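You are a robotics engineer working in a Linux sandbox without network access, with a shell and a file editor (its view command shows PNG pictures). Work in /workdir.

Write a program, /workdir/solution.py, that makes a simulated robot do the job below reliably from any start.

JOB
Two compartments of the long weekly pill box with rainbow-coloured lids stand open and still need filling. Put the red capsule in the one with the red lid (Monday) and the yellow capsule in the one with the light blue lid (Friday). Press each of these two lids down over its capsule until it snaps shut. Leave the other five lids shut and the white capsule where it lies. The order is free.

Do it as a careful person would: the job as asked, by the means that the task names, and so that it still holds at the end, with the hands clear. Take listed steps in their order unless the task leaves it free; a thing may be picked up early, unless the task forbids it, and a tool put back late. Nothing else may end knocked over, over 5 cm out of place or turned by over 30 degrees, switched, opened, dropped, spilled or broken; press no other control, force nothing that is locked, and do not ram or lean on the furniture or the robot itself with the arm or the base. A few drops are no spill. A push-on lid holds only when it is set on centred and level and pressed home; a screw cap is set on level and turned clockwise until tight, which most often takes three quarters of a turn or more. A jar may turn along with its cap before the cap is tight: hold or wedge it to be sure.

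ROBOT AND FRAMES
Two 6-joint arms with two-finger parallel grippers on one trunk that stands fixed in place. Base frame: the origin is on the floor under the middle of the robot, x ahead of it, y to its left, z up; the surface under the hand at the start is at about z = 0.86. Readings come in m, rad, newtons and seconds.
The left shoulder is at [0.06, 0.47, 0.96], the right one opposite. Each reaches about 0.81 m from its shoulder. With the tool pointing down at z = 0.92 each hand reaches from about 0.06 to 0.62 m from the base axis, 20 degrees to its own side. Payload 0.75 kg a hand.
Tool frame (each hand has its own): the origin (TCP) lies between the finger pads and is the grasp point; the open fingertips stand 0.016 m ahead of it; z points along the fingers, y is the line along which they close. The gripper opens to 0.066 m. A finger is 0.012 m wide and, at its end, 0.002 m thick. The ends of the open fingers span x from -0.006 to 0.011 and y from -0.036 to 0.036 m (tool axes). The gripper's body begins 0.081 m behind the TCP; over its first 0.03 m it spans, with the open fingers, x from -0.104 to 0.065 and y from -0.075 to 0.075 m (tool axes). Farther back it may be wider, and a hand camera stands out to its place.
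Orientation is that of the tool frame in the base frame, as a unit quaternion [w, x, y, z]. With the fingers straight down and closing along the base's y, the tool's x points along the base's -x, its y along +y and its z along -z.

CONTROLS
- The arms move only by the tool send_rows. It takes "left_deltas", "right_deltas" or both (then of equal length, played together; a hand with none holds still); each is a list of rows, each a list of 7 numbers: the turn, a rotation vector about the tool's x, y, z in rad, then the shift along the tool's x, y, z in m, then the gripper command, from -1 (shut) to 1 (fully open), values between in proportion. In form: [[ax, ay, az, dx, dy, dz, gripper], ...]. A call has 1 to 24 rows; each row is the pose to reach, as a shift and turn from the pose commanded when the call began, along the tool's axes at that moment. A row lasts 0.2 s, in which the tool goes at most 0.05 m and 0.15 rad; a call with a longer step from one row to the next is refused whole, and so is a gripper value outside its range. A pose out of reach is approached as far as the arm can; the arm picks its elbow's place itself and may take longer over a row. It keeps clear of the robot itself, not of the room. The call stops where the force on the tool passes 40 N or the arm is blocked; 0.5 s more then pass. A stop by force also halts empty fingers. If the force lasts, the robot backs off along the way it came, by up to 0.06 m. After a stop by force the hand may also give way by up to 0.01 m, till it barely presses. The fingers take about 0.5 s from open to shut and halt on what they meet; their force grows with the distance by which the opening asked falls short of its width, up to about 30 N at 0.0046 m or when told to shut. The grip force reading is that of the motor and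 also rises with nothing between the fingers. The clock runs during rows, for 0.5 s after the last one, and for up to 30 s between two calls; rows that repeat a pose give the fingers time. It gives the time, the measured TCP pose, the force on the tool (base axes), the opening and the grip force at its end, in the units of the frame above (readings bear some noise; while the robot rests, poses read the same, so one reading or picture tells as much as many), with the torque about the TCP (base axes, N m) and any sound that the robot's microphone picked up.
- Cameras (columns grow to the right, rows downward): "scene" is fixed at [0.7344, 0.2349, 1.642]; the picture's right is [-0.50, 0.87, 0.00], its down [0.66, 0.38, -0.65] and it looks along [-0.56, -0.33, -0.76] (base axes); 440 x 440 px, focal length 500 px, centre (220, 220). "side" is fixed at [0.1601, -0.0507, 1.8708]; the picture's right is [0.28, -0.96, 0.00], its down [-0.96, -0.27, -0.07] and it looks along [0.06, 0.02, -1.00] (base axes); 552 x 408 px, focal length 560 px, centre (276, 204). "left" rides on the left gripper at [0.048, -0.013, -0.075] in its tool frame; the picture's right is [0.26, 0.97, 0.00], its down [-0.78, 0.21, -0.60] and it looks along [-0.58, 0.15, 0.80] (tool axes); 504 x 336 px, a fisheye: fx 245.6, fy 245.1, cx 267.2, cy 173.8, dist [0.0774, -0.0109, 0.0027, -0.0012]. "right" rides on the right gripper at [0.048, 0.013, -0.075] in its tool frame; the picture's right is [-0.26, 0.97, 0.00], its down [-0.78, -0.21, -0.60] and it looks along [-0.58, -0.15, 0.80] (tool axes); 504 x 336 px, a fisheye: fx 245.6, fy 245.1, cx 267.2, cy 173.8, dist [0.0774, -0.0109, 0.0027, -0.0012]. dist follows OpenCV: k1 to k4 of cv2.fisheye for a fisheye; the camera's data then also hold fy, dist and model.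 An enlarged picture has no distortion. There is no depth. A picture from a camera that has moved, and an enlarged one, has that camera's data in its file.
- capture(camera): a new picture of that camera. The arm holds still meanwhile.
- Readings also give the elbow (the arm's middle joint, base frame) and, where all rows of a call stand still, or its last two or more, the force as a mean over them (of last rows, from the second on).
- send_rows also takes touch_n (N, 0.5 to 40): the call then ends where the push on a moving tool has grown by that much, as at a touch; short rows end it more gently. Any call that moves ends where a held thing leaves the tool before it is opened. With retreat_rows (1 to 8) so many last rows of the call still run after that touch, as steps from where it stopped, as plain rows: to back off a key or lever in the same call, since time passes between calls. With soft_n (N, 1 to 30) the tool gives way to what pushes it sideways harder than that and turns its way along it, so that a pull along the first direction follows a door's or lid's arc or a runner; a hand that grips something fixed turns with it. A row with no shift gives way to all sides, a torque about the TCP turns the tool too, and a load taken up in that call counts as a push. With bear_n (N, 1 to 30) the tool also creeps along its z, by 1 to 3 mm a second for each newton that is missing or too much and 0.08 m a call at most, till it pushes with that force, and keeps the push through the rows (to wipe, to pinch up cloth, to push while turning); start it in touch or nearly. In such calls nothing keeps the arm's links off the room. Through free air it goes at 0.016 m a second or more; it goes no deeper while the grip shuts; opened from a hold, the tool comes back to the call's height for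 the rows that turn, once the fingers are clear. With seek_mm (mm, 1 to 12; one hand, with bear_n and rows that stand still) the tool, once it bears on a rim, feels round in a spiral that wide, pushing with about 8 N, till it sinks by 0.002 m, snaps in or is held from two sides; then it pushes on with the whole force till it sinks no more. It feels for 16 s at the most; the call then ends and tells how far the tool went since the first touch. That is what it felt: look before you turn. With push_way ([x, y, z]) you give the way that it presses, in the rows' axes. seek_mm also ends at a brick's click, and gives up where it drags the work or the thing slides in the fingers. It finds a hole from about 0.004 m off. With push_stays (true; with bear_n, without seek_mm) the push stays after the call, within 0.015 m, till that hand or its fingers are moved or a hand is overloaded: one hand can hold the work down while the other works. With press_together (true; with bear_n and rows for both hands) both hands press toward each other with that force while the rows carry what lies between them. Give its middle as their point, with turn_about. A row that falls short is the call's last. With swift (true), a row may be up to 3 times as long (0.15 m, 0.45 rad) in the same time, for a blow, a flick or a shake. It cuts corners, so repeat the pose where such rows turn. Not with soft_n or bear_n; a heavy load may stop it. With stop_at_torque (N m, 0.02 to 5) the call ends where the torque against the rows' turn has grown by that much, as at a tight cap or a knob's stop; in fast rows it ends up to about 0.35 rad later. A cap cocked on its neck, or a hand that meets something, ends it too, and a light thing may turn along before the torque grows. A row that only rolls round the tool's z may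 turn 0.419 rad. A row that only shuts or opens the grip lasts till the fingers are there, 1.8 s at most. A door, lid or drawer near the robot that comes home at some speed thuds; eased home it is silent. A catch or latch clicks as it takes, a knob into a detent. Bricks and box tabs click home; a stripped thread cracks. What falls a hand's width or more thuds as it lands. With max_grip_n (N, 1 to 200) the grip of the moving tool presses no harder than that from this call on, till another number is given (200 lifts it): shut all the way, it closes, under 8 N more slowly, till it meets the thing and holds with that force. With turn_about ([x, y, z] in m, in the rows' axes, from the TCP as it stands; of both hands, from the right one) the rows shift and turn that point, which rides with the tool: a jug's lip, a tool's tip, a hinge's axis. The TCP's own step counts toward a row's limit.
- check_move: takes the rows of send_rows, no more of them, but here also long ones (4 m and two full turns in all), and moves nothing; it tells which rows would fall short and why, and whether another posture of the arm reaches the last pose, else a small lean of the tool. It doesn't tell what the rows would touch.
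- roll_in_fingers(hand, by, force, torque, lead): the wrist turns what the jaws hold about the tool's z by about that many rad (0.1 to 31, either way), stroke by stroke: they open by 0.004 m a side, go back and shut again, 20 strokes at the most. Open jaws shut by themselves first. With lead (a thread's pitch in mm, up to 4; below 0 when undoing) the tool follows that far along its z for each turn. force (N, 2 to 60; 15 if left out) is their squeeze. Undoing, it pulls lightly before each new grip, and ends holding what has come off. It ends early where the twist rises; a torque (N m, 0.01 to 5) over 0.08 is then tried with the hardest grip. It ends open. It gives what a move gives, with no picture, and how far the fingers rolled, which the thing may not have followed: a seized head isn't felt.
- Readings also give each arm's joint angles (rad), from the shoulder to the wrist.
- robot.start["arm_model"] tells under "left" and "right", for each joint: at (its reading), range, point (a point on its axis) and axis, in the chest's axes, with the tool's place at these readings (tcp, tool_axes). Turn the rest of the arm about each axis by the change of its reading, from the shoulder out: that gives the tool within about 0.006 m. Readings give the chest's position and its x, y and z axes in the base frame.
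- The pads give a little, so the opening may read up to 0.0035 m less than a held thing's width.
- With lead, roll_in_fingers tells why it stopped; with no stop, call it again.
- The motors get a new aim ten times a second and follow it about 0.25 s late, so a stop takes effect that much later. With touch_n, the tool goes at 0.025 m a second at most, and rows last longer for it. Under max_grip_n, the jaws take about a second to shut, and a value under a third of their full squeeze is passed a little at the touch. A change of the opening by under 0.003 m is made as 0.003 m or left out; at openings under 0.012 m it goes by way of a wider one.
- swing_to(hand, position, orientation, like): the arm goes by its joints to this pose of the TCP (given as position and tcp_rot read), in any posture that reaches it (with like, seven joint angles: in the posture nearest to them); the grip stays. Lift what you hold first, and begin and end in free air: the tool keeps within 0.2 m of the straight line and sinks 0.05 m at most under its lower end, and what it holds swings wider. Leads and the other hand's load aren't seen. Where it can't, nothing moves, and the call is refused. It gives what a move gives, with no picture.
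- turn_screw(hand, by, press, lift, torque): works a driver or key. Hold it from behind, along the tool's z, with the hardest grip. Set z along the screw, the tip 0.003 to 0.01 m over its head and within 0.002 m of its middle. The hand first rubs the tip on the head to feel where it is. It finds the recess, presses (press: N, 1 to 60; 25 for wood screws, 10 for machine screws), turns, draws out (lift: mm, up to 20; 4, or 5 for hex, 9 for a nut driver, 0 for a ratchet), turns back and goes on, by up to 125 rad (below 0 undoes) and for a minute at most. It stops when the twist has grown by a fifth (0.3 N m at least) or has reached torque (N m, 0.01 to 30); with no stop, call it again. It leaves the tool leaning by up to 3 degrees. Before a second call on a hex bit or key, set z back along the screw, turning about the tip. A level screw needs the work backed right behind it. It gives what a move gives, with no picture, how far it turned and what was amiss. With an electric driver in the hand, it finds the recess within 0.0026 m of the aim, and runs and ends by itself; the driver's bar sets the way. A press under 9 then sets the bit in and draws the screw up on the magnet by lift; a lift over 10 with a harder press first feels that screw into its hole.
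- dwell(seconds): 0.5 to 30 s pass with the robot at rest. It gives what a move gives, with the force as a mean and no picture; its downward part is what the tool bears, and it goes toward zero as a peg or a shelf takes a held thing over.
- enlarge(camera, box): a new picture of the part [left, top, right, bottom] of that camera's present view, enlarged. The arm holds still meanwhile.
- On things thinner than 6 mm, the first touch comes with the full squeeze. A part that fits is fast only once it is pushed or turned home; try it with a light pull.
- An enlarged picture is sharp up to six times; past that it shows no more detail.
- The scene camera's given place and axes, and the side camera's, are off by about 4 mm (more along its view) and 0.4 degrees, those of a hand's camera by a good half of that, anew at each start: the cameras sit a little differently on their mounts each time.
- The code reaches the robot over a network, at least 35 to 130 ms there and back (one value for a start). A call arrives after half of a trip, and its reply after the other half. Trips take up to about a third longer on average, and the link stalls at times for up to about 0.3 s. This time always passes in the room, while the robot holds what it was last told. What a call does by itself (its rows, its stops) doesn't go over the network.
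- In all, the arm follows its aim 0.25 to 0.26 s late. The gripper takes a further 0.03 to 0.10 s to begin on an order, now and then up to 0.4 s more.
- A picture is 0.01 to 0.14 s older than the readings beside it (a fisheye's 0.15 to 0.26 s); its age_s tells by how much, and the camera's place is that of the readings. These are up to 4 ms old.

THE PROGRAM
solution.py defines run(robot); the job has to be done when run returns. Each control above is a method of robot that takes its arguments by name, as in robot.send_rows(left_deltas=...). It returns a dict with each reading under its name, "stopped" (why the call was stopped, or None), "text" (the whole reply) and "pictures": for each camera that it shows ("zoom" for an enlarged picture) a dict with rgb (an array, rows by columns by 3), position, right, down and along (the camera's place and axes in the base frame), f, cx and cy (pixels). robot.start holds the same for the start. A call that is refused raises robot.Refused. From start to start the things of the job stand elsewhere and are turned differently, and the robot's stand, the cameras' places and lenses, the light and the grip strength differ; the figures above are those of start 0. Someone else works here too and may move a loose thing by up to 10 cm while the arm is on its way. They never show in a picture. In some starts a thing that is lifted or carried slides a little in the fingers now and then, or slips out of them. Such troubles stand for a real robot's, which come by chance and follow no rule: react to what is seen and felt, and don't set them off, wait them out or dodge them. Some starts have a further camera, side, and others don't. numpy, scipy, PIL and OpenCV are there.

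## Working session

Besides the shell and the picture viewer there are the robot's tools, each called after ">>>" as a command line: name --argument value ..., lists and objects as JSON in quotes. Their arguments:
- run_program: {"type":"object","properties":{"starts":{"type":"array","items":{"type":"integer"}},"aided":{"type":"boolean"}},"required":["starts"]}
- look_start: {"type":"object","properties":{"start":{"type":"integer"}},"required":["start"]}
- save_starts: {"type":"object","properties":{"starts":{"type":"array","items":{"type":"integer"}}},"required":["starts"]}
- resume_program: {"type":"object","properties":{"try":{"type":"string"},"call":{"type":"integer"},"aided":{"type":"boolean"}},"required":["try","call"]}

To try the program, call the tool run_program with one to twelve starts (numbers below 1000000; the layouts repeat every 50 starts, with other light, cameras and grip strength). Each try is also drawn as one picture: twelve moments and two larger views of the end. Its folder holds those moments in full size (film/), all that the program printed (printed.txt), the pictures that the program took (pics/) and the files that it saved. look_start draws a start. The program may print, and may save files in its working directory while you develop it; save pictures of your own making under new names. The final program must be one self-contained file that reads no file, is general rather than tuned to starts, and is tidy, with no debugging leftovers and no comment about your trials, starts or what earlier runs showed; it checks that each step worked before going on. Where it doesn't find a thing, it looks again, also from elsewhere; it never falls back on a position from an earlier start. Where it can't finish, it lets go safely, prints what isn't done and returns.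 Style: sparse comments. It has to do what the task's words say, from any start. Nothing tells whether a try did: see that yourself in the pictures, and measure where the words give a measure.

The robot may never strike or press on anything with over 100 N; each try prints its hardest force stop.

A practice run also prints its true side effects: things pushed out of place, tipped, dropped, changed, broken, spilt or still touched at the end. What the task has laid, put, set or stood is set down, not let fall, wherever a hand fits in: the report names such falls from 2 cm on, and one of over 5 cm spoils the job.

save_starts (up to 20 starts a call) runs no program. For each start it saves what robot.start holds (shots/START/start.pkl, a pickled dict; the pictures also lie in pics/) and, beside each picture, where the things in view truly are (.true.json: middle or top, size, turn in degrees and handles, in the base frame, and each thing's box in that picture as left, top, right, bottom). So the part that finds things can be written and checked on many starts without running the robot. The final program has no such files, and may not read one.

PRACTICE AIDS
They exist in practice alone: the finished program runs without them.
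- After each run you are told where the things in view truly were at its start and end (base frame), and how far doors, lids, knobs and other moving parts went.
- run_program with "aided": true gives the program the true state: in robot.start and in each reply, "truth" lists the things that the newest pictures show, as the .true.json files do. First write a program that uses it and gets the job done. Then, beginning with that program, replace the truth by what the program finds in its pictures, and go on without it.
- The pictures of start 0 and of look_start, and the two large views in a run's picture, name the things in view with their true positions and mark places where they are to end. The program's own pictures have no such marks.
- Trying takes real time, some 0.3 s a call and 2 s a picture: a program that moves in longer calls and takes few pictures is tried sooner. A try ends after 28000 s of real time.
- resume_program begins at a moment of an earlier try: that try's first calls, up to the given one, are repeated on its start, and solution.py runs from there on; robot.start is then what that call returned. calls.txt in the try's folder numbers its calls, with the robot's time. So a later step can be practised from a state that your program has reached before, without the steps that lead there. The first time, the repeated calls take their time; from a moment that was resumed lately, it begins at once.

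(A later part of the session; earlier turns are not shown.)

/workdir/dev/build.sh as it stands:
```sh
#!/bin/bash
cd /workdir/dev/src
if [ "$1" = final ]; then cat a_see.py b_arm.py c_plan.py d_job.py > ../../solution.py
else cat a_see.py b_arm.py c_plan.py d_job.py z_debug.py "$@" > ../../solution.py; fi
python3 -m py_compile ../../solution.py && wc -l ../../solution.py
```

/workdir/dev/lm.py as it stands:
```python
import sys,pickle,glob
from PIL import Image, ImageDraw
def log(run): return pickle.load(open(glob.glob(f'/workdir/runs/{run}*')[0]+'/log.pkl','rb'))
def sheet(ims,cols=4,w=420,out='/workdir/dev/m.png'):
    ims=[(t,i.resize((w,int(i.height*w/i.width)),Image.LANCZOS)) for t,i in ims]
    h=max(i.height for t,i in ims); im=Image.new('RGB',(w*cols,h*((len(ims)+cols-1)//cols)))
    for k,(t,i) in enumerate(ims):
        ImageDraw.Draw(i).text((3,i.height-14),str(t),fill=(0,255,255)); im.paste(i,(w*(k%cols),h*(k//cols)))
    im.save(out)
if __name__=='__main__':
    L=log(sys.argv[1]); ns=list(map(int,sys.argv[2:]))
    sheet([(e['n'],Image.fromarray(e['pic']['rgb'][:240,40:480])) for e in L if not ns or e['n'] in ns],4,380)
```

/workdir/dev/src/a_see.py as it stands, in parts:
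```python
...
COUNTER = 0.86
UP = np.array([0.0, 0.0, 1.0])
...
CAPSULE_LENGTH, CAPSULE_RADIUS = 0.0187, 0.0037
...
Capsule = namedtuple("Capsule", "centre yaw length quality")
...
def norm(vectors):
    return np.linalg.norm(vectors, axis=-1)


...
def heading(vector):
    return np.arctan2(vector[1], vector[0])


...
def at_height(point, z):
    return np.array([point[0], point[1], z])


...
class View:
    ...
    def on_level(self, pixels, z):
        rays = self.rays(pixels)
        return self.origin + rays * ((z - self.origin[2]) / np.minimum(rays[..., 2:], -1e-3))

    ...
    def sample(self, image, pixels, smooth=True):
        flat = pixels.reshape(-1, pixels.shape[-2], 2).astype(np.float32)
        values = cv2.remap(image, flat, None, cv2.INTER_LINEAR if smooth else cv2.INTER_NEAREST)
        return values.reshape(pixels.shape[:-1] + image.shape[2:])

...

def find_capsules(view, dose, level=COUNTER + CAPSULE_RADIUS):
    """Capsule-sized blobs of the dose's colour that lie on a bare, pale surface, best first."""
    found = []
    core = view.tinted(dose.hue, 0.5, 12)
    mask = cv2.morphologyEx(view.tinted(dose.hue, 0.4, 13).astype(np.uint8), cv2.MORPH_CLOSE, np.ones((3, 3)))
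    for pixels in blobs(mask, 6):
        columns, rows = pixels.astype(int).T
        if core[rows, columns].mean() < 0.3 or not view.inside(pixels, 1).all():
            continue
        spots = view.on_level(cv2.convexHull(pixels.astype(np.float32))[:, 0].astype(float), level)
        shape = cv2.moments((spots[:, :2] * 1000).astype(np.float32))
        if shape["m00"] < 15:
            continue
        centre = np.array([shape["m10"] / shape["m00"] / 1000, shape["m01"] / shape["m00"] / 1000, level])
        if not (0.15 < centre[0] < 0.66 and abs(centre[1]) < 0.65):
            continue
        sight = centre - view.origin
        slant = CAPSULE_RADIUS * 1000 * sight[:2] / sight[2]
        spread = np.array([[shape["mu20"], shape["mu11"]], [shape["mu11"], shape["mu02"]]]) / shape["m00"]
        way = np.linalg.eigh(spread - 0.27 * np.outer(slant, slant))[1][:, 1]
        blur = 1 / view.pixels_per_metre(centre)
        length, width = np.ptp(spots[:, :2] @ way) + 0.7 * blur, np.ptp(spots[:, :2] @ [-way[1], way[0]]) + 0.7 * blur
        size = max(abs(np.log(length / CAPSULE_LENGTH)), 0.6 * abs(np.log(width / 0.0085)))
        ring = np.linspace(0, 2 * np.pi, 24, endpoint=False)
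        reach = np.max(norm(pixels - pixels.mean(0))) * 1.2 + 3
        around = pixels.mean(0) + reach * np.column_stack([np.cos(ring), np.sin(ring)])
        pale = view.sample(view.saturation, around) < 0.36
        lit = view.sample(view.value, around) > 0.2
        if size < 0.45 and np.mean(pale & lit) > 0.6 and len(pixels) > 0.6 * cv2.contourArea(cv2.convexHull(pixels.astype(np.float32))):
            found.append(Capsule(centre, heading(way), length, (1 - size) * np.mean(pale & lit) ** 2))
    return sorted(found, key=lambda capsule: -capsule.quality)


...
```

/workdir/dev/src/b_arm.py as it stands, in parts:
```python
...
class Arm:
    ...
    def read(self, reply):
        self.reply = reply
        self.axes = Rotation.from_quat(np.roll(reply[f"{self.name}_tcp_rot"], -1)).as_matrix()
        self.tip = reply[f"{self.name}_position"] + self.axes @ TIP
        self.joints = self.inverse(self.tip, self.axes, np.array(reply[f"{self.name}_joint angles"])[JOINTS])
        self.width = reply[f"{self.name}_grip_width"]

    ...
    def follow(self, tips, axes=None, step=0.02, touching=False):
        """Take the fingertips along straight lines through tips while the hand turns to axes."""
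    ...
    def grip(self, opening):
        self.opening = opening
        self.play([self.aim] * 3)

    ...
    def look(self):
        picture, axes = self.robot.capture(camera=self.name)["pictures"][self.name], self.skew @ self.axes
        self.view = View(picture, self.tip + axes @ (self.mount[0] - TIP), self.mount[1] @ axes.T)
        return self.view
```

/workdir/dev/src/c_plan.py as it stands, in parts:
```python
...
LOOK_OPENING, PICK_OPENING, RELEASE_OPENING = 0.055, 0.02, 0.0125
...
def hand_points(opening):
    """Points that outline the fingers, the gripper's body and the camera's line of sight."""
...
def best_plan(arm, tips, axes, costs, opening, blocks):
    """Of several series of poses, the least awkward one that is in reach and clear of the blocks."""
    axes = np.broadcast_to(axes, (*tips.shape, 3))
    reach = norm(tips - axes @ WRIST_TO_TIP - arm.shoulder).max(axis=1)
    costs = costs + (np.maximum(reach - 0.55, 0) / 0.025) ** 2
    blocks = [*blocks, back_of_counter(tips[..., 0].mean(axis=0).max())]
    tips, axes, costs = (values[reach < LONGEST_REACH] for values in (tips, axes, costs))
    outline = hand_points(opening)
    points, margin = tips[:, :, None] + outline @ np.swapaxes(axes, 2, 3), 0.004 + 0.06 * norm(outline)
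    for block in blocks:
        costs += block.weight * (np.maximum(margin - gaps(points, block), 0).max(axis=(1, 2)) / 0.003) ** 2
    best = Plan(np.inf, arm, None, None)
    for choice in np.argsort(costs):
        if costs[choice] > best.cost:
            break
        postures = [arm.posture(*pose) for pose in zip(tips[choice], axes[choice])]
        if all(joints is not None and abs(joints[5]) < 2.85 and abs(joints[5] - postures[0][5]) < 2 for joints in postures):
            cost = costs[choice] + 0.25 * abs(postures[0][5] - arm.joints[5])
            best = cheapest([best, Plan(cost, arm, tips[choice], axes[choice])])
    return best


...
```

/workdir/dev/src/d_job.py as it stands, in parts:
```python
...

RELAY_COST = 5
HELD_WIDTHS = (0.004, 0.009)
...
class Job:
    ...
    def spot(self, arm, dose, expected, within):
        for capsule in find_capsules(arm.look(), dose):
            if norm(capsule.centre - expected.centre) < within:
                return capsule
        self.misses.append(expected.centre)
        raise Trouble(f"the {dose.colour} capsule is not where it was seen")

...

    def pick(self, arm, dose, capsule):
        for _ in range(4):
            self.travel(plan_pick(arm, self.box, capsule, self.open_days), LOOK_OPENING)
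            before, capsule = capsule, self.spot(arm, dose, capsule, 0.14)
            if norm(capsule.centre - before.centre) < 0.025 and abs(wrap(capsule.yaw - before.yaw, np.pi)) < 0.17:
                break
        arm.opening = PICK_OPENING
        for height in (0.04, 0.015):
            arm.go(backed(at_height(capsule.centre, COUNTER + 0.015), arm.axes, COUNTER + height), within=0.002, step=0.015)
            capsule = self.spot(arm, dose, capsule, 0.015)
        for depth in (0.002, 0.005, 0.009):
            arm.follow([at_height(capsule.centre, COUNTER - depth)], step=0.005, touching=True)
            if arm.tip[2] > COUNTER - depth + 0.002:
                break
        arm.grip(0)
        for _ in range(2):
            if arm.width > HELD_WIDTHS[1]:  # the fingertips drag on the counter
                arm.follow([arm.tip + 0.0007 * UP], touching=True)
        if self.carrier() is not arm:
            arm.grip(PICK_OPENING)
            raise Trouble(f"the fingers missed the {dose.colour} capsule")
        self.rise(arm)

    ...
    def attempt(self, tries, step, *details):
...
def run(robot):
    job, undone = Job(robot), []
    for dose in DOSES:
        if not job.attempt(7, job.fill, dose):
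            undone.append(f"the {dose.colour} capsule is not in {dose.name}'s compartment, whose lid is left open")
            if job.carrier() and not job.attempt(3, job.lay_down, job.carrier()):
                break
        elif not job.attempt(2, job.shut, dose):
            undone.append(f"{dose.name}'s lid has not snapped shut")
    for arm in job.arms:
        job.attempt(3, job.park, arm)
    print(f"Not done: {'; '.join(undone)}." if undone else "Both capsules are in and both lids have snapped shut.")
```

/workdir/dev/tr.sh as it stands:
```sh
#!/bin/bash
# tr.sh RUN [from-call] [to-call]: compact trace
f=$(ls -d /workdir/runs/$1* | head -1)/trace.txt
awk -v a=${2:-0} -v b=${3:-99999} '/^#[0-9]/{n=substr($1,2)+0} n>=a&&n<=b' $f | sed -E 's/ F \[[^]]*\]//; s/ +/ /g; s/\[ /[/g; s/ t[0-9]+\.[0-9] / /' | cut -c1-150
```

```bash
cd /workdir/dev; cat > ed.py <<'EOF'
def edit(p,*pairs):
    p='/workdir/dev/src/'+p
    s=open(p).read()
    for a,b in pairs:
        assert s.count(a)==1,(p,a,s.count(a))
        s=s.replace(a,b)
    open(p,'w').write(s)
def between(p,a,b,new):
    p='/workdir/dev/src/'+p
    s=open(p).read(); i=s.index(a); j=s.index(b,i) if b else len(s)
    open(p,'w').write(s[:i]+new+s[j:])
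EOF
python3 - <<'EOF'
from ed import *
edit('a_see.py',
('def find_capsules(view, dose, level=COUNTER + CAPSULE_RADIUS):','def find_capsules(view, dose, level=COUNTER + CAPSULE_RADIUS, least_bare=0.6):'),
('''        pale = view.sample(view.saturation, around) < 0.36
        lit = view.sample(view.value, around) > 0.2
        if size < 0.45 and np.mean(pale & lit) > 0.6 and len(pixels) > 0.6 * cv2.contourArea(cv2.convexHull(pixels.astype(np.float32))):
            found.append(Capsule(centre, heading(way), length, (1 - size) * np.mean(pale & lit) ** 2))
''','''        bare = np.mean((view.sample(view.saturation, around) < 0.36) & (view.sample(view.value, around) > 0.2))
        if size < 0.45 and bare >= least_bare and len(pixels) > 0.6 * cv2.contourArea(hull):
            found.append(Capsule(centre, heading(way), length, (1 - size) * bare ** 2))
'''),
('''        spots = view.on_level(cv2.convexHull(pixels.astype(np.float32))[:, 0].astype(float), level)
''','''        hull = cv2.convexHull(pixels.astype(np.float32))
        spots = view.on_level(hull[:, 0].astype(float), level)
'''))
edit('c_plan.py',('(np.maximum(reach - 0.55, 0) / 0.025) ** 2','(np.maximum(reach - 0.54, 0) / 0.022) ** 2'))
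edit('d_job.py',('RELAY_COST = 5','RELAY_COST = 3'),
('''        for capsule in find_capsules(arm.look(), dose):
''','''        for capsule in find_capsules(arm.look(), dose, expected.centre[2], 0.6 if within > 0.03 else 0):
'''),('job.attempt(2, job.shut','job.attempt(4, job.shut'))
between('d_job.py','        for depth in (0.002, 0.005, 0.009):','        arm.grip(0)','''        for shift in range(3):
            if shift:
                arm.follow([arm.tip + 0.01 * UP, capsule.centre + 0.007 * UP], step=0.005)
            capsule = self.spot(arm, dose, self.touch_down(arm, capsule), 0.02)
            if norm((capsule.centre - arm.tip)[:2]) < 0.0035:
                break
''')
edit('d_job.py',('''    def pick(self, arm''','''    def touch_down(self, arm, capsule):
        """Feel for the counter on both sides of the capsule, and give the capsule at that level."""
        for depth in np.arange(0.002, 0.016, 0.003):
            target = capsule.centre - (CAPSULE_RADIUS + depth) * UP
            arm.follow([target], step=0.005, touching=True)
            if arm.tip[2] > target[2] + 0.0028:
                break
        level = arm.tip[2] + np.min(hand_points(PICK_OPENING) @ arm.axes[2])
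        return capsule._replace(centre=at_height(capsule.centre, level + CAPSULE_RADIUS))

    def pick(self, arm'''))
EOF
./build.sh
```

```text
1116 ../../solution.py
```

>>> run_program --starts '[13,15,16,17,18,19,20,21]' --aided true

```text
start 13: the program ran to its end; ended at 230 s after 148 calls; force stops 0; side effects: none; picture: runs/013_start13/film.png
truly, at the start (base frame, m): iron capsule middle [0.353, 0.126, 0.864], turned -166.0 degrees; monday compartment top [0.496, -0.113, 0.863], turned -157.0 degrees; monday lid middle [0.509, -0.144, 0.904], turned to 120.0 degrees (shut 0.0, open 120.0); fish oil capsule middle [0.349, -0.368, 0.864], turned 89.0 degrees; friday compartment top [0.385, -0.16, 0.863], turned -157.0 degrees; friday lid middle [0.398, -0.19, 0.904], turned to 120.0 degrees (shut 0.0, open 120.0); magnesium capsule middle [0.39, -0.35, 0.864], turned -90.0 degrees; sunday lid middle [0.329, -0.18, 0.884], turned to -0.0 degrees (shut 0.0, open 120.0); saturday lid middle [0.357, -0.169, 0.884], turned to -0.0 degrees (shut 0.0, open 120.0); thursday lid middle [0.412, -0.145, 0.884], turned to -0.0 degrees (shut 0.0, open 120.0); weekly pill box middle [0.413, -0.148, 0.871], turned -157.0 degrees; wednesday lid middle [0.439, -0.134, 0.884], turned to -0.0 degrees (shut 0.0, open 120.0); silver bangle middle [0.565, -0.33, 0.864], turned -90.0 degrees; tuesday lid middle [0.467, -0.122, 0.884], turned to -0.0 degrees (shut 0.0, open 120.0); right glasses arm middle [0.616, -0.193, 0.873], turned to -0.0 degrees (shut 0.0, open 88.0); night mouth guard middle [0.644, -0.309, 0.866], turned -70.0 degrees
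truly, at the end (base frame, m): iron capsule middle [0.496, -0.112, 0.867], turned -49.0 degrees; monday compartment top [0.49, -0.112, 0.863], turned -155.0 degrees; monday lid middle [0.489, -0.109, 0.884], turned to -0.0 degrees (shut 0.0, open 120.0); fish oil capsule middle [0.384, -0.162, 0.867], turned 95.0 degrees; friday compartment top [0.381, -0.162, 0.863], turned -155.0 degrees; friday lid middle [0.38, -0.159, 0.884], turned to -0.0 degrees (shut 0.0, open 120.0); magnesium capsule middle [0.39, -0.35, 0.864], turned -90.0 degrees; sunday lid middle [0.325, -0.184, 0.884], turned to -0.0 degrees (shut 0.0, open 120.0); gel brush middle [0.555, -0.532, 0.865], turned -86.0 degrees; saturday lid middle [0.352, -0.171, 0.884], turned to -0.0 degrees (shut 0.0, open 120.0); wax pot middle [0.582, 0.45, 0.889], turned -90.0 degrees; silver bangle middle [0.565, -0.33, 0.864], turned -90.0 degrees; thursday lid middle [0.407, -0.146, 0.884], turned to -0.0 degrees (shut 0.0, open 120.0); weekly pill box middle [0.408, -0.149, 0.871], turned -155.0 degrees; press-on nail stand middle [0.62, -0.47, 0.87], turned -96.0 degrees; wednesday lid middle [0.434, -0.134, 0.884], turned to -0.0 degrees (shut 0.0, open 120.0)
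truly, parts that move: monday lid turns from 0 (shut) to 120 (open) degrees: 120 at the start, -0 to 120 on the way, -0 at the end; friday lid turns from 0 (shut) to 120 (open) degrees: 120 at the start, -0 to 120 on the way, -0 at the end; sunday lid turns from 0 (shut) to 120 (open) degrees: -0 at the start, -0 to -0 on the way, -0 at the end; saturday lid turns from 0 (shut) to 120 (open) degrees: -0 at the start, -0 to -0 on the way, -0 at the end; thursday lid turns from 0 (shut) to 120 (open) degrees: -0 at the start, -0 to -0 on the way, -0 at the end; wednesday lid turns from 0 (shut) to 120 (open) degrees: -0 at the start, -0 to -0 on the way, -0 at the end; tuesday lid turns from 0 (shut) to 120 (open) degrees: -0 at the start, -0 to -0 on the way, -0 at the end; right glasses arm turns from 0 (shut) to 88 (open) degrees: -0 at the start, -0 to -0 on the way, -0 at the end
Both capsules are in and both lids have snapped shut.

start 15: the program ran to its end; ended at 218 s after 142 calls; force stops 0; side effects: none; picture: runs/013_start15/film.png
truly, at the start (base frame, m): iron capsule middle [0.399, 0.261, 0.864], turned 16.0 degrees; monday compartment top [0.235, 0.026, 0.863], turned 19.0 degrees; monday lid middle [0.224, 0.057, 0.904], turned to 120.0 degrees (shut 0.0, open 120.0); fish oil capsule middle [0.34, -0.281, 0.864], turned 154.0 degrees; friday compartment top [0.348, 0.065, 0.863], turned 19.0 degrees; friday lid middle [0.338, 0.096, 0.904], turned to 120.0 degrees (shut 0.0, open 120.0); tuesday lid middle [0.264, 0.033, 0.884], turned to -0.0 degrees (shut 0.0, open 120.0); saturday lid middle [0.378, 0.071, 0.884], turned to -0.0 degrees (shut 0.0, open 120.0); wednesday lid middle [0.293, 0.042, 0.884], turned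 to -0.0 degrees (shut 0.0, open 120.0); thursday lid middle [0.321, 0.052, 0.884], turned to -0.0 degrees (shut 0.0, open 120.0); sunday lid middle [0.406, 0.081, 0.884], turned to -0.0 degrees (shut 0.0, open 120.0); weekly pill box middle [0.32, 0.055, 0.871], turned 19.0 degrees; magnesium capsule middle [0.34, -0.25, 0.864], turned -90.0 degrees; water jug middle [0.57, 0.13, 0.932], turned 110.0 degrees; heated hair roller middle [0.535, 0.335, 0.891], turned -90.0 degrees; right glasses arm middle [0.566, -0.093, 0.873], turned to -0.0 degrees (shut 0.0, open 88.0)
truly, at the end (base frame, m): monday compartment top [0.233, 0.027, 0.863], turned 19.0 degrees; monday lid middle [0.234, 0.024, 0.884], turned to -0.0 degrees (shut 0.0, open 120.0); fish oil capsule middle [0.347, 0.066, 0.867], turned 87.0 degrees; friday compartment top [0.346, 0.065, 0.863], turned 19.0 degrees; friday lid middle [0.347, 0.063, 0.884], turned to -0.0 degrees (shut 0.0, open 120.0); magnesium capsule middle [0.34, -0.25, 0.864], turned -90.0 degrees; gel brush middle [0.505, -0.432, 0.865], turned -86.0 degrees; heated hair roller middle [0.535, 0.335, 0.891], turned -90.0 degrees; electric nail file middle [0.531, -0.602, 0.87], turned 70.0 degrees; heated hair roller middle [0.58, 0.38, 0.891], turned -90.0 degrees; press-on nail stand middle [0.57, -0.37, 0.87], turned -96.0 degrees; open red gel pot middle [0.59, -0.47, 0.869], turned -90.0 degrees; right top bench drawer middle [0.387, -0.567, 0.703], slid to 0.0 (shut 0.0, open 0.36); heated hair roller middle [0.59, 0.3, 0.891], turned -90.0 degrees; silver bangle middle [0.515, -0.23, 0.864], turned -90.0 degrees
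truly, parts that move: monday lid turns from 0 (shut) to 120 (open) degrees: 120 at the start, -0 to 120 on the way, -0 at the end; friday lid turns from 0 (shut) to 120 (open) degrees: 120 at the start, -0 to 120 on the way, -0 at the end; tuesday lid turns from 0 (shut) to 120 (open) degrees: -0 at the start, -0 to -0 on the way, -0 at the end; saturday lid turns from 0 (shut) to 120 (open) degrees: -0 at the start, -0 to -0 on the way, -0 at the end; wednesday lid turns from 0 (shut) to 120 (open) degrees: -0 at the start, -0 to -0 on the way, -0 at the end; thursday lid turns from 0 (shut) to 120 (open) degrees: -0 at the start, -0 to -0 on the way, -0 at the end; sunday lid turns from 0 (shut) to 120 (open) degrees: -0 at the start, -0 to -0 on the way, -0 at the end; right glasses arm turns from 0 (shut) to 88 (open) degrees: -0 at the start, -0 to -0 on the way, -0 at the end
Setback: the box has moved.
Both capsules are in and both lids have snapped shut.

start 16: the program ran to its end; ended at 200 s after 138 calls; force stops 0; side effects: none; picture: runs/013_start16/film.png
truly, at the start (base frame, m): iron capsule middle [0.409, 0.206, 0.864], turned -88.0 degrees; monday compartment top [0.272, -0.171, 0.863], turned 55.0 degrees; monday lid middle [0.245, -0.152, 0.904], turned to 120.0 degrees (shut 0.0, open 120.0); fish oil capsule middle [0.426, -0.317, 0.864], turned 9.0 degrees; friday compartment top [0.34, -0.072, 0.863], turned 55.0 degrees; friday lid middle [0.313, -0.054, 0.904], turned to 120.0 degrees (shut 0.0, open 120.0); sunday lid middle [0.376, -0.025, 0.884], turned to -0.0 degrees (shut 0.0, open 120.0); saturday lid middle [0.359, -0.049, 0.884], turned to -0.0 degrees (shut 0.0, open 120.0); thursday lid middle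 [0.325, -0.099, 0.884], turned to -0.0 degrees (shut 0.0, open 120.0); weekly pill box middle [0.323, -0.097, 0.871], turned 55.0 degrees; wednesday lid middle [0.308, -0.123, 0.884], turned to -0.0 degrees (shut 0.0, open 120.0); tuesday lid middle [0.291, -0.148, 0.884], turned to -0.0 degrees (shut 0.0, open 120.0); magnesium capsule middle [0.34, -0.3, 0.864], turned -90.0 degrees; water jug middle [0.57, 0.08, 0.932], turned 110.0 degrees; silver bangle middle [0.515, -0.28, 0.864], turned -90.0 degrees; middle top bench drawer middle [0.387, 0.03, 0.703], slid to 0.0 (shut 0.0, open 0.36)
truly, at the end (base frame, m): iron capsule middle [0.272, -0.173, 0.867], turned 125.0 degrees; monday compartment top [0.272, -0.171, 0.863], turned 56.0 degrees; monday lid middle [0.274, -0.173, 0.884], turned to -0.0 degrees (shut 0.0, open 120.0); fish oil capsule middle [0.335, -0.068, 0.867], turned -48.0 degrees; friday compartment top [0.338, -0.072, 0.863], turned 56.0 degrees; friday lid middle [0.341, -0.073, 0.884], turned to -0.0 degrees (shut 0.0, open 120.0); magnesium capsule middle [0.34, -0.3, 0.864], turned -90.0 degrees; gel brush middle [0.505, -0.482, 0.865], turned -86.0 degrees; wax pot middle [0.532, 0.5, 0.889], turned -90.0 degrees; tuesday lid middle [0.291, -0.148, 0.884], turned to -0.0 degrees (shut 0.0, open 120.0); press-on nail stand middle [0.57, -0.42, 0.87], turned -96.0 degrees; sanding bit middle [0.56, -0.572, 0.87], turned to 0.0 degrees (shut 0.0, open 360.0); silver bangle middle [0.515, -0.28, 0.864], turned -90.0 degrees; electric nail file middle [0.531, -0.652, 0.87], turned 70.0 degrees; heated hair roller middle [0.535, 0.285, 0.891], turned -90.0 degrees; open red gel pot middle [0.59, -0.52, 0.869], turned -90.0 degrees
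truly, parts that move: monday lid turns from 0 (shut) to 120 (open) degrees: 120 at the start, -0 to 120 on the way, -0 at the end; friday lid turns from 0 (shut) to 120 (open) degrees: 120 at the start, -0 to 120 on the way, -0 at the end; sunday lid turns from 0 (shut) to 120 (open) degrees: -0 at the start, -0 to -0 on the way, -0 at the end; saturday lid turns from 0 (shut) to 120 (open) degrees: -0 at the start, -0 to -0 on the way, -0 at the end; thursday lid turns from 0 (shut) to 120 (open) degrees: -0 at the start, -0 to -0 on the way, -0 at the end; wednesday lid turns from 0 (shut) to 120 (open) degrees: -0 at the start, -0 to -0 on the way, -0 at the end; tuesday lid turns from 0 (shut) to 120 (open) degrees: -0 at the start, -0 to -0 on the way, -0 at the end; middle top bench drawer slides from 0 (shut) to 360 (open) mm: 0 at the start, 0 to 0 on the way, 0 at the end
Both capsules are in and both lids have snapped shut.

start 17: the program ran to its end; ended at 184 s after 124 calls; force stops 0; side effects: none; picture: runs/013_start17/film.png
truly, at the start (base frame, m): iron capsule middle [0.35, 0.111, 0.864], turned -78.0 degrees; monday compartment top [0.483, -0.02, 0.863], turned -166.0 degrees; monday lid middle [0.491, -0.052, 0.904], turned to 120.0 degrees (shut 0.0, open 120.0); fish oil capsule middle [0.37, -0.12, 0.864], turned -161.0 degrees; friday compartment top [0.367, -0.05, 0.863], turned -166.0 degrees; friday lid middle [0.375, -0.082, 0.904], turned to 120.0 degrees (shut 0.0, open 120.0); sunday lid middle [0.308, -0.062, 0.884], turned to -0.0 degrees (shut 0.0, open 120.0); saturday lid middle [0.337, -0.054, 0.884], turned to -0.0 degrees (shut 0.0, open 120.0); thursday lid middle [0.395, -0.039, 0.884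], turned to -0.0 degrees (shut 0.0, open 120.0); magnesium capsule middle [0.34, -0.25, 0.864], turned -90.0 degrees; wednesday lid middle [0.424, -0.032, 0.884], turned to -0.0 degrees (shut 0.0, open 120.0); weekly pill box middle [0.396, -0.042, 0.871], turned -166.0 degrees; tuesday lid middle [0.453, -0.024, 0.884], turned to -0.0 degrees (shut 0.0, open 120.0); water jug middle [0.57, 0.13, 0.932], turned 110.0 degrees; silver bangle middle [0.515, -0.23, 0.864], turned -90.0 degrees; right glasses arm middle [0.566, -0.093, 0.873], turned to -0.0 degrees (shut 0.0, open 88.0)
truly, at the end (base frame, m): iron capsule middle [0.481, -0.024, 0.867], turned -98.0 degrees; monday compartment top [0.474, -0.028, 0.863], turned -161.0 degrees; monday lid middle [0.474, -0.025, 0.884], turned to -0.0 degrees (shut 0.0, open 120.0); fish oil capsule middle [0.359, -0.066, 0.867], turned -90.0 degrees; friday compartment top [0.361, -0.066, 0.863], turned -161.0 degrees; friday lid middle [0.36, -0.063, 0.884], turned to -0.0 degrees (shut 0.0, open 120.0); magnesium capsule middle [0.34, -0.25, 0.864], turned -90.0 degrees; gel brush middle [0.505, -0.432, 0.865], turned -86.0 degrees; wax pot middle [0.532, 0.55, 0.889], turned -90.0 degrees; electric nail file middle [0.531, -0.602, 0.87], turned 70.0 degrees; heated hair roller middle [0.535, 0.335, 0.891], turned -90.0 degrees; press-on nail stand middle [0.57, -0.37, 0.87], turned -96.0 degrees; open red gel pot middle [0.59, -0.47, 0.869], turned -90.0 degrees; silver bangle middle [0.515, -0.23, 0.864], turned -90.0 degrees; heated hair roller middle [0.59, 0.3, 0.891], turned -90.0 degrees; sunday lid middle [0.303, -0.082, 0.884], turned to -0.0 degrees (shut 0.0, open 120.0)
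truly, parts that move: monday lid turns from 0 (shut) to 120 (open) degrees: 120 at the start, 0 to 120 on the way, -0 at the end; friday lid turns from 0 (shut) to 120 (open) degrees: 120 at the start, -0 to 120 on the way, -0 at the end; sunday lid turns from 0 (shut) to 120 (open) degrees: -0 at the start, -0 to -0 on the way, -0 at the end; saturday lid turns from 0 (shut) to 120 (open) degrees: -0 at the start, -0 to -0 on the way, -0 at the end; thursday lid turns from 0 (shut) to 120 (open) degrees: -0 at the start, -0 to -0 on the way, -0 at the end; wednesday lid turns from 0 (shut) to 120 (open) degrees: -0 at the start, -0 to -0 on the way, -0 at the end; tuesday lid turns from 0 (shut) to 120 (open) degrees: -0 at the start, -0 to -0 on the way, -0 at the end; right glasses arm turns from 0 (shut) to 88 (open) degrees: -0 at the start, -0 to -0 on the way, -0 at the end
Both capsules are in and both lids have snapped shut.

start 18: the program ran to its end; ended at 732 s after 511 calls; force stops 0; side effects: pill box tipped; pill box was pushed out of place; picture: runs/013_start18/film.png
truly, at the start (base frame, m): iron capsule middle [0.343, 0.028, 0.864], turned 59.0 degrees; monday compartment top [0.281, -0.035, 0.863], turned -68.0 degrees; monday lid middle [0.312, -0.023, 0.904], turned to 120.0 degrees (shut 0.0, open 120.0); fish oil capsule middle [0.441, -0.39, 0.864], turned -24.0 degrees; friday compartment top [0.325, -0.147, 0.863], turned -68.0 degrees; friday lid middle [0.356, -0.135, 0.904], turned to 120.0 degrees (shut 0.0, open 120.0); sunday lid middle [0.344, -0.204, 0.884], turned to -0.0 degrees (shut 0.0, open 120.0); tuesday lid middle [0.289, -0.064, 0.884], turned to -0.0 degrees (shut 0.0, open 120.0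); saturday lid middle [0.333, -0.176, 0.884], turned to -0.0 degrees (shut 0.0, open 120.0); magnesium capsule middle [0.34, -0.35, 0.864], turned -90.0 degrees; wednesday lid middle [0.3, -0.092, 0.884], turned to -0.0 degrees (shut 0.0, open 120.0); thursday lid middle [0.311, -0.12, 0.884], turned to -0.0 degrees (shut 0.0, open 120.0); weekly pill box middle [0.314, -0.119, 0.871], turned -68.0 degrees; silver bangle middle [0.515, -0.33, 0.864], turned -90.0 degrees; right glasses arm middle [0.566, -0.193, 0.873], turned to -0.0 degrees (shut 0.0, open 88.0); left glasses arm middle [0.565, -0.185, 0.869], turned to -0.0 degrees (shut 0.0, open 88.0)
truly, at the end (base frame, m): monday compartment top [0.301, -0.053, 0.88], turned -74.0 degrees; monday lid middle [0.281, -0.059, 0.883], turned to 0.0 degrees (shut 0.0, open 120.0); fish oil capsule middle [0.286, 0.053, 0.864], turned -106.0 degrees; friday compartment top [0.335, -0.168, 0.88], turned -74.0 degrees; friday lid middle [0.305, -0.177, 0.923], turned to 119.1 degrees (shut 0.0, open 120.0); magnesium capsule middle [0.34, -0.35, 0.864], turned -90.0 degrees; sunday lid middle [0.332, -0.232, 0.883], turned to -0.0 degrees (shut 0.0, open 120.0); gel brush middle [0.505, -0.532, 0.865], turned -86.0 degrees; saturday lid middle [0.323, -0.203, 0.883], turned to -0.0 degrees (shut 0.0, open 120.0); wax pot middle [0.532, 0.45, 0.889], turned -90.0 degrees; silver bangle middle [0.515, -0.33, 0.864], turned -90.0 degrees; press-on nail stand middle [0.57, -0.47, 0.87], turned -96.0 degrees; thursday lid middle [0.306, -0.145, 0.883], turned to 0.0 degrees (shut 0.0, open 120.0); face cloth middle [0.361, 0.799, 0.863], its own corners [[0.206, 0.958, 0.863], [0.203, 0.655, 0.863], [0.507, 0.647,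 0.863], [0.509, 0.949, 0.866]], 100% lying open; weekly pill box middle [0.319, -0.142, 0.882], turned -74.0 degrees; wednesday lid middle [0.298, -0.116, 0.883], turned to 0.0 degrees (shut 0.0, open 120.0)
truly, parts that move: monday lid turns from 0 (shut) to 120 (open) degrees: 120 at the start, -0 to 120 on the way, 0 at the end; friday lid turns from 0 (shut) to 120 (open) degrees: 120 at the start, 119.1 to 120 on the way, 119.1 at the end; sunday lid turns from 0 (shut) to 120 (open) degrees: -0 at the start, -0 to -0 on the way, -0 at the end; tuesday lid turns from 0 (shut) to 120 (open) degrees: -0 at the start, -0 to -0 on the way, 0 at the end; saturday lid turns from 0 (shut) to 120 (open) degrees: -0 at the start, -0 to -0 on the way, -0 at the end; wednesday lid turns from 0 (shut) to 120 (open) degrees: -0 at the start, -0 to -0 on the way, 0 at the end; thursday lid turns from 0 (shut) to 120 (open) degrees: -0 at the start, -0 to -0 on the way, 0 at the end; right glasses arm turns from 0 (shut) to 88 (open) degrees: -0 at the start, -0 to -0 on the way, -0 at the end
Setback: stopped in row 3 (right hand): the held thing left the tool; the commanded pose is now the measured one.
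Setback: the fingers missed the yellow capsule.
Setback: the yellow capsule is not where it was seen.
Setback: the pill box is not to be seen.
Setback: stopped in row 7 (right hand): the held thing left the tool; the commanded pose is now the measured one.
Setback: the capsule slipped out.
Setback: the capsule slipped out.
Not done: Monday's lid has not snapped shut; the yellow capsule is not in Friday's compartment, whose lid is left open.

start 19: the program ran to its end; ended at 215 s after 138 calls; force stops 0; side effects: none; picture: runs/013_start19/film.png
truly, at the start (base frame, m): iron capsule middle [0.333, 0.179, 0.864], turned 119.0 degrees; monday compartment top [0.393, -0.043, 0.863], turned 128.0 degrees; monday lid middle [0.367, -0.063, 0.904], turned to 120.0 degrees (shut 0.0, open 120.0); fish oil capsule middle [0.401, -0.254, 0.864], turned -171.0 degrees; friday compartment top [0.32, 0.052, 0.863], turned 128.0 degrees; friday lid middle [0.293, 0.031, 0.904], turned to 120.0 degrees (shut 0.0, open 120.0); sunday lid middle [0.285, 0.101, 0.884], turned to -0.0 degrees (shut 0.0, open 120.0); saturday lid middle [0.304, 0.077, 0.884], turned to -0.0 degrees (shut 0.0, open 120.0); thursday lid middle [0.34, 0.03, 0.884], turned to -0.0 degrees (shut 0.0, open 120.0); tuesday lid middle [0.377, -0.018, 0.884], turned to -0.0 degrees (shut 0.0, open 120.0); wednesday lid middle [0.359, 0.006, 0.884], turned to -0.0 degrees (shut 0.0, open 120.0); weekly pill box middle [0.338, 0.028, 0.871], turned 128.0 degrees; magnesium capsule middle [0.34, -0.25, 0.864], turned -90.0 degrees; water jug middle [0.57, 0.13, 0.932], turned 110.0 degrees; silver bangle middle [0.515, -0.23, 0.864], turned -90.0 degrees; right glasses arm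 middle [0.566, -0.093, 0.873], turned to -0.0 degrees (shut 0.0, open 88.0)
truly, at the end (base frame, m): monday compartment top [0.384, -0.038, 0.863], turned 128.0 degrees; monday lid middle [0.387, -0.037, 0.884], turned to -0.0 degrees (shut 0.0, open 120.0); fish oil capsule middle [0.311, 0.058, 0.867], turned -148.0 degrees; friday compartment top [0.31, 0.056, 0.863], turned 128.0 degrees; friday lid middle [0.313, 0.058, 0.884], turned to -0.0 degrees (shut 0.0, open 120.0); magnesium capsule middle [0.34, -0.25, 0.864], turned -90.0 degrees; gel brush middle [0.505, -0.432, 0.865], turned -86.0 degrees; wax pot middle [0.532, 0.55, 0.889], turned -90.0 degrees; heated hair roller middle [0.535, 0.335, 0.891], turned -90.0 degrees; electric nail file middle [0.531, -0.602, 0.87], turned 70.0 degrees; heated hair roller middle [0.58, 0.38, 0.891], turned -90.0 degrees; press-on nail stand middle [0.57, -0.37, 0.87], turned -96.0 degrees; open red gel pot middle [0.59, -0.47, 0.869], turned -90.0 degrees; silver bangle middle [0.515, -0.23, 0.864], turned -90.0 degrees; sunday lid middle [0.276, 0.106, 0.884], turned to -0.0 degrees (shut 0.0, open 120.0); heated hair roller middle [0.59, 0.3, 0.891], turned -90.0 degrees
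truly, parts that move: monday lid turns from 0 (shut) to 120 (open) degrees: 120 at the start, -0 to 120 on the way, -0 at the end; friday lid turns from 0 (shut) to 120 (open) degrees: 120 at the start, -0 to 120 on the way, -0 at the end; sunday lid turns from 0 (shut) to 120 (open) degrees: -0 at the start, -0 to -0 on the way, -0 at the end; saturday lid turns from 0 (shut) to 120 (open) degrees: -0 at the start, -0 to -0 on the way, -0 at the end; thursday lid turns from 0 (shut) to 120 (open) degrees: -0 at the start, -0 to -0 on the way, -0 at the end; tuesday lid turns from 0 (shut) to 120 (open) degrees: -0 at the start, -0 to -0 on the way, -0 at the end; wednesday lid turns from 0 (shut) to 120 (open) degrees: -0 at the start, -0 to -0 on the way, -0 at the end; right glasses arm turns from 0 (shut) to 88 (open) degrees: -0 at the start, -0 to -0 on the way, -0 at the end
Both capsules are in and both lids have snapped shut.

start 20: the program ran to its end; ended at 230 s after 139 calls; force stops 0; side effects: none; picture: runs/013_start20/film.png
truly, at the start (base frame, m): iron capsule middle [0.306, 0.149, 0.864], turned 178.0 degrees; monday compartment top [0.421, -0.155, 0.863], turned 109.0 degrees; monday lid middle [0.389, -0.166, 0.904], turned to 120.0 degrees (shut 0.0, open 120.0); fish oil capsule middle [0.363, -0.268, 0.864], turned 24.0 degrees; friday compartment top [0.382, -0.042, 0.863], turned 109.0 degrees; friday lid middle [0.351, -0.052, 0.904], turned to 120.0 degrees (shut 0.0, open 120.0); sunday lid middle [0.366, 0.016, 0.884], turned to -0.0 degrees (shut 0.0, open 120.0); saturday lid middle [0.376, -0.012, 0.884], turned to -0.0 degrees (shut 0.0, open 120.0); thursday lid middle [0.395, -0.069, 0.884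], turned to -0.0 degrees (shut 0.0, open 120.0); magnesium capsule middle [0.34, -0.3, 0.864], turned -90.0 degrees; weekly pill box middle [0.392, -0.07, 0.871], turned 109.0 degrees; wednesday lid middle [0.404, -0.097, 0.884], turned to -0.0 degrees (shut 0.0, open 120.0); tuesday lid middle [0.414, -0.126, 0.884], turned to -0.0 degrees (shut 0.0, open 120.0); silver bangle middle [0.515, -0.28, 0.864], turned -90.0 degrees; water jug middle [0.57, 0.08, 0.932], turned 110.0 degrees; right glasses arm middle [0.566, -0.143, 0.873], turned to -0.0 degrees (shut 0.0, open 88.0)
truly, at the end (base frame, m): monday compartment top [0.414, -0.159, 0.863], turned 108.0 degrees; monday lid middle [0.417, -0.158, 0.884], turned to -0.0 degrees (shut 0.0, open 120.0); fish oil capsule middle [0.377, -0.043, 0.867], turned -178.0 degrees; friday compartment top [0.378, -0.045, 0.863], turned 108.0 degrees; friday lid middle [0.381, -0.044, 0.884], turned to -0.0 degrees (shut 0.0, open 120.0); magnesium capsule middle [0.34, -0.3, 0.864], turned -90.0 degrees; gel brush middle [0.505, -0.482, 0.865], turned -86.0 degrees; wax pot middle [0.532, 0.5, 0.889], turned -90.0 degrees; sanding bit middle [0.56, -0.572, 0.87], turned to 0.0 degrees (shut 0.0, open 360.0); press-on nail stand middle [0.57, -0.42, 0.87], turned -96.0 degrees; electric nail file middle [0.531, -0.651, 0.87], turned 70.0 degrees; heated hair roller middle [0.535, 0.285, 0.891], turned -90.0 degrees; silver bangle middle [0.515, -0.28, 0.864], turned -90.0 degrees; open red gel pot middle [0.59, -0.52, 0.869], turned -90.0 degrees; tuesday lid middle [0.408, -0.13, 0.884], turned to -0.0 degrees (shut 0.0, open 120.0)
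truly, parts that move: monday lid turns from 0 (shut) to 120 (open) degrees: 120 at the start, -0 to 120 on the way, -0 at the end; friday lid turns from 0 (shut) to 120 (open) degrees: 120 at the start, -0 to 120 on the way, -0 at the end; sunday lid turns from 0 (shut) to 120 (open) degrees: -0 at the start, -0 to -0 on the way, -0 at the end; saturday lid turns from 0 (shut) to 120 (open) degrees: -0 at the start, -0 to -0 on the way, -0 at the end; thursday lid turns from 0 (shut) to 120 (open) degrees: -0 at the start, -0 to -0 on the way, -0 at the end; wednesday lid turns from 0 (shut) to 120 (open) degrees: -0 at the start, -0 to -0 on the way, -0 at the end; tuesday lid turns from 0 (shut) to 120 (open) degrees: -0 at the start, -0 to -0 on the way, -0 at the end; right glasses arm turns from 0 (shut) to 88 (open) degrees: -0 at the start, -0 to -0 on the way, -0 at the end
Both capsules are in and both lids have snapped shut.

start 21: the program ran to its end; ended at 218 s after 137 calls; force stops 0; side effects: none; picture: runs/013_start21/film.png
truly, at the start (base frame, m): iron capsule middle [0.294, 0.174, 0.864], turned -147.0 degrees; monday compartment top [0.396, -0.094, 0.863], turned -160.0 degrees; monday lid middle [0.407, -0.125, 0.904], turned to 120.0 degrees (shut 0.0, open 120.0); fish oil capsule middle [0.376, -0.324, 0.864], turned 99.0 degrees; friday compartment top [0.283, -0.135, 0.863], turned -160.0 degrees; friday lid middle [0.294, -0.167, 0.904], turned to 120.0 degrees (shut 0.0, open 120.0); wednesday lid middle [0.338, -0.112, 0.884], turned to -0.0 degrees (shut 0.0, open 120.0); tuesday lid middle [0.366, -0.102, 0.884], turned to -0.0 degrees (shut 0.0, open 120.0); thursday lid middle [0.31, -0.122,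 0.884], turned to -0.0 degrees (shut 0.0, open 120.0); weekly pill box middle [0.311, -0.125, 0.871], turned -160.0 degrees; saturday lid middle [0.254, -0.143, 0.884], turned to -0.0 degrees (shut 0.0, open 120.0); sunday lid middle [0.225, -0.153, 0.884], turned to -0.0 degrees (shut 0.0, open 120.0); magnesium capsule middle [0.34, -0.3, 0.864], turned -90.0 degrees; water jug middle [0.57, 0.08, 0.932], turned 110.0 degrees; silver bangle middle [0.515, -0.28, 0.864], turned -90.0 degrees; middle top bench drawer middle [0.387, 0.03, 0.703], slid to 0.0 (shut 0.0, open 0.36)
truly, at the end (base frame, m): iron capsule middle [0.394, -0.104, 0.867], turned -73.0 degrees; monday compartment top [0.392, -0.1, 0.863], turned -160.0 degrees; monday lid middle [0.391, -0.097, 0.884], turned to -0.0 degrees (shut 0.0, open 120.0); fish oil capsule middle [0.279, -0.141, 0.867], turned 105.0 degrees; friday compartment top [0.279, -0.141, 0.863], turned -160.0 degrees; friday lid middle [0.278, -0.138, 0.884], turned to -0.0 degrees (shut 0.0, open 120.0); magnesium capsule middle [0.34, -0.3, 0.864], turned -90.0 degrees; gel brush middle [0.505, -0.482, 0.865], turned -86.0 degrees; wax pot middle [0.532, 0.5, 0.889], turned -90.0 degrees; sunday lid middle [0.221, -0.158, 0.884], turned to -0.0 degrees (shut 0.0, open 120.0); saturday lid middle [0.25, -0.148, 0.884], turned to -0.0 degrees (shut 0.0, open 120.0); press-on nail stand middle [0.57, -0.42, 0.87], turned -96.0 degrees; electric nail file middle [0.531, -0.651, 0.87], turned 70.0 degrees; silver bangle middle [0.515, -0.28, 0.864], turned -90.0 degrees; heated hair roller middle [0.535, 0.285, 0.891], turned -90.0 degrees; open red gel pot middle [0.59, -0.52, 0.869], turned -90.0 degrees
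truly, parts that move: monday lid turns from 0 (shut) to 120 (open) degrees: 120 at the start, -0 to 120 on the way, -0 at the end; friday lid turns from 0 (shut) to 120 (open) degrees: 120 at the start, -0 to 120 on the way, -0 at the end; wednesday lid turns from 0 (shut) to 120 (open) degrees: -0 at the start, -0 to -0 on the way, -0 at the end; tuesday lid turns from 0 (shut) to 120 (open) degrees: -0 at the start, -0 to -0 on the way, -0 at the end; thursday lid turns from 0 (shut) to 120 (open) degrees: -0 at the start, -0 to -0 on the way, -0 at the end; saturday lid turns from 0 (shut) to 120 (open) degrees: -0 at the start, -0 to -0 on the way, -0 at the end; sunday lid turns from 0 (shut) to 120 (open) degrees: -0 at the start, -0 to -0 on the way, -0 at the end; middle top bench drawer slides from 0 (shut) to 360 (open) mm: 0 at the start, 0 to 0 on the way, 0 at the end
Both capsules are in and both lids have snapped shut.
```

```bash
cd /workdir/dev; python3 sum.py 013
```

```text
013_start13 press 20,16 ang 86,0.0,74,0.0 maxplan 15.7 relays 1 moves 73-85:4
013_start15 press 12,12 ang 88,2,88,0.0 maxplan 1.4 relays 1 moves
     39 Setback: the box has moved.
013_start16 press 25,25 ang 90,0.0,88,0.0 maxplan 2.4 relays 1 moves
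013_start17 press 20,16 ang 84,0.0,88,0.0 maxplan 18.9 relays 0 moves 46-54:9 54-67:5 105-112:4 112-123:4
013_start18 press 0,34,34,34,34,34,34,34 ang 86,62,20,62,62,4,2,2 maxplan 9.6 relays 0 moves 39-48:4 56-71:6 71-86:5 86-101:6 131-146:3 146-161:17
     99 Setback: the lid doesn't click.
     159 Setback: the lid doesn't click.
     181 Setback: the pill box is not to be seen.
     245 Setback: the pill box is not to be seen.
     291 Setback: the pill box is not to be seen.
     309 Setback: the pill box is not to be seen.
     319 Setback: the hand can't get a steady look at the box.
     321 Setback: stopped in row 3 (right hand): the held thing left the tool; the commanded pose is now the measured one.
     379 Setback: the fingers missed the yellow capsule.
     431 Setback: the yellow capsule is not where it was seen.
     498 Setback: the pill box is not to be seen.
     502 Setback: stopped in row 7 (right hand): the held thing left the tool; the commanded pose is now the measured one.
     506 Setback: the capsule slipped out.
     509 Setback: the capsule slipped out.
     511 Not done: Monday's lid has not snapped shut; the yellow capsule is not in Friday's compartment, whose lid is left open.
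013_start19 press 20,25 ang 88,0.0,88,2 maxplan 6.8 relays 1 moves 42-49:3 117-124:4 124-137:5
013_start20 press 8,12 ang 82,2,86,0.0 maxplan 2.6 relays 1 moves 62-69:4 127-137:4
013_start21 press 25,20 ang 90,20,88,0.0 maxplan 1.2 relays 1 moves 57-64:4 64-78:5 117-124:3
```

```bash
cd /workdir; ls runs | tail -3; dev/tr.sh 013_start18 38 74; grep -n -i "heard" runs/013_start18/trace.txt | cut -c1-200 | head
```

```text
013_start19
013_start20
013_start21
#38 l to [308.5 -22. 892. ] err [0.1 0.5 -1.5] w 0.0373
 box support 90
#39 box [314.1 -119.7 860.2] -68.0 off 3.4 skew [1.5 -0.6 -0. ]
#40 l to [310. -24.3 890.1] err [0.5 1. -1.1] w 0.0373
#41 grip 0.016379277147389893 w 0.0165 f 0.1
#42 l to [304.2 -26.6 895.5] err [0.5 -1.5 0.8] w 0.0165
#43 grip 0.036379277147389893 w 0.0367 f 0.2
#44 l to [274.1 -26.8 955. ] err [-1. -0.2 -2. ] w 0.0367
== done swing_lid 
#45 l to [250. 480. 1080.] err [-1. -0.2 0.6] w 0.0367
#47 r to [270.6 -52.9 955. ] err [-1.3 1.4 -2.7] w 0.0548
 plan 0.9 [-68. 0. 10.]
 truth iron [284. -31. 867.] y7.0 t45 monlid 85.5 frilid 120.0 week [315. -116. 871.] y-70.0 t0
 box support 157
#48 box [311.1 -111.5 863.7] -71.5 off 14.0 skew [-1.9 0.6 0. ]
 lid angle 0 86
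#49 r to [271.5 -41.6 955. ] err [-1.6 -0.6 -1.5] w 0.04
 plan 0.3 [-72. 0. 10.]
#50 r to [321.4 -13.2 950.7] err [1.4 -0.4 -0.8] w 0.0159
#51 r to [321.4 -13.2 925.7] err [0.1 -0. -0.3] w 0.0
#52 r to [267.9 -31. 891.7] err [1.9 -0.4 1.2] w 0.0
#53 r to [267.9 -31. 886.7] err [2. 0.7 2.8] w 0.0 heard: click
#54 r to [272.6 -44. 955. ] err [1.3 -1. -0.3] w 0.0
== done press_lid 
#55 r to [271.5 -41.6 955. ] err [-2.2 1. 1.6] w 0.0545
 plan 0.3 [-72. 0. 10.]
 truth monlid -0.0 frilid 120.0 week [315. -115. 871.] y-70.0 t0
 box support 158
#56 box [310.5 -111. 863.2] -71.4 off 1.1 skew [-1.9 0.7 0. ]
 lid angle 0 62
#57 r to [270.8 -41.3 955. ] err [1.3 -1.1 0.2] w 0.0397
 plan 0.3 [-71. 0. 10.]
#58 r to [320.6 -12.6 950.2] err [-0.8 0.7 0.1] w 0.0127
#59 r to [320.6 -12.6 925.2] err [0.9 0.5 -0.9] w 0.0
#60 r to [267.2 -30.6 891.2] err [1.8 -0.5 0.7] w 0.0
#61 r to [267.2 -30.6 886.2] err [2. 0.2 3. ] w 0.0
#62 press 8 tip [269.2 -30.5 888.9] clicks 1
#63 press 12 tip [269.1 -30.9 888.9] clicks 1
#64 press 16 tip [269. -31.5 888.8] clicks 1
#65 press 20 tip [268.9 -32.8 888.5] clicks 1
#66 press 25 tip [269.3 -33.6 888.3] clicks 1
#67 press 30 tip [268.9 -34.5 888.2] clicks 1
#68 press 34 tip [269.1 -35.1 888.2] clicks 1
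#69 r to [270.1 -47.2 955. ] err [0.6 -0.8 -0.5] w 0.0
== done press_lid 
#70 r to [270.8 -41.3 955. ] err [-0.6 1.1 1.8] w 0.0545
 plan 0.3 [-71. 0. 10.]
 truth iron [285. -37. 867.] y7.0 t45 monlid -0.0 frilid 120.0 week [316. -121. 871.] y-69.0 t0
 box support 157
#71 box [310.8 -116.8 862.5] -71.2 off 6.2 skew [-1.8 0.9 0. ]
 lid angle 0 20
#72 r to [270.9 -47.3 955. ] err [1.3 -1.5 -0.4] w 0.0397
 plan 0.3 [-71. 0. 10.]
#73 r to [320.6 -18.3 949.5] err [-1.5 0.5 -0.9] w 0.0157
#74 r to [320.6 -18.3 924.5] err [0.5 0.1 1.8] w 0.0
77:#53 t83.6 r to [267.9 -31.  886.7] err [2.  0.7 2.8] F [4.7, 4.3, 10.4] w 0.0 heard: click
```

```bash
cd /workdir; dev/tr.sh 013_start18 143 181 | grep -v "^#[0-9]* [lr] to .*1060" | head -50; cd dev; python3 lm.py 013_start18 48 56 71 86 101 146 161 176
```

```text
#143 press 34 tip [267.6 -53.8 887.2] clicks 1
#144 r to [266.1 -56.4 955. ] err [0.5 -0.9 -0.7] w 0.0
== done press_lid 
#145 r to [267.3 -51.1 955. ] err [0. -0.1 0.8] w 0.0551
 plan 0.1 [-70. 0. 0.]
 truth iron [284. -53. 867.] y8.0 t45 monlid -0.0 frilid 120.0 week [317. -137. 871.] y-68.0 t0
 box support 162
#146 box [311.2 -132.6 861.4] -70.1 off 2.5 skew [-1.8 1.1 0. ]
 lid angle 0 2
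#147 r to [266.1 -53.3 955. ] err [-0.9 0.5 -0. ] w 0.04
 plan 0.1 [-70. 0. 0.]
#148 r to [319.1 -34. 948.4] err [0.6 -0.8 -1. ] w 0.0159
#149 r to [319.1 -34. 923.4] err [0.7 -0.2 1.1] w 0.0
#150 r to [266.1 -53.3 889.4] err [-0.8 -1.6 -1. ] w 0.0
#151 r to [266.1 -53.3 884.4] err [-0.2 -0.8 3.2] w 0.0
#152 press 8 tip [266. -53.2 887.6] clicks 1
#153 press 12 tip [265.6 -53.4 887.6] clicks 1
#154 press 16 tip [265.2 -53.7 887.6] clicks 1
#155 press 20 tip [264.3 -54. 887.5] clicks 1
#156 press 25 tip [262.4 -54.7 887.2] clicks 1
#157 press 30 tip [259.1 -56.6 886.6] clicks 1
#158 press 34 tip [257.8 -67.2 862.4] clicks 1
#159 r to [258.8 -64.2 955. ] err [-0.4 1. -1.4] w 0.0
== done press_lid 
Setback: the lid doesn't click.
#160 r to [266.1 -53.3 955. ] err [-0.4 -0.1 1. ] w 0.0554
 plan 0.1 [-70. 0. 0.]
 truth iron [293. -53. 868.] y-89.0 t48 monlid 0.0 frilid 119.2 week [319. -142. 882.] y-74.0 t75
 box support None
#161 box [311.2 -132.6 861.4] -70.1 off None skew [-1.8 1.1 0. ]
#163 r to [250. -480. 1080.] err [-3.3 1.7 0.2] w 0.0554
 box support None
 box support None
 box support None
 box support None
 box support None
 box support None
#174 l to [250. 480. 1080.] err [-0. 2.7 1.7] w 0.0656
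 box support None
 box support None
 box support None
 box support None
 !survey_box: Trouble the pill box is not to be seen
Setback: the pill box is not to be seen.
```

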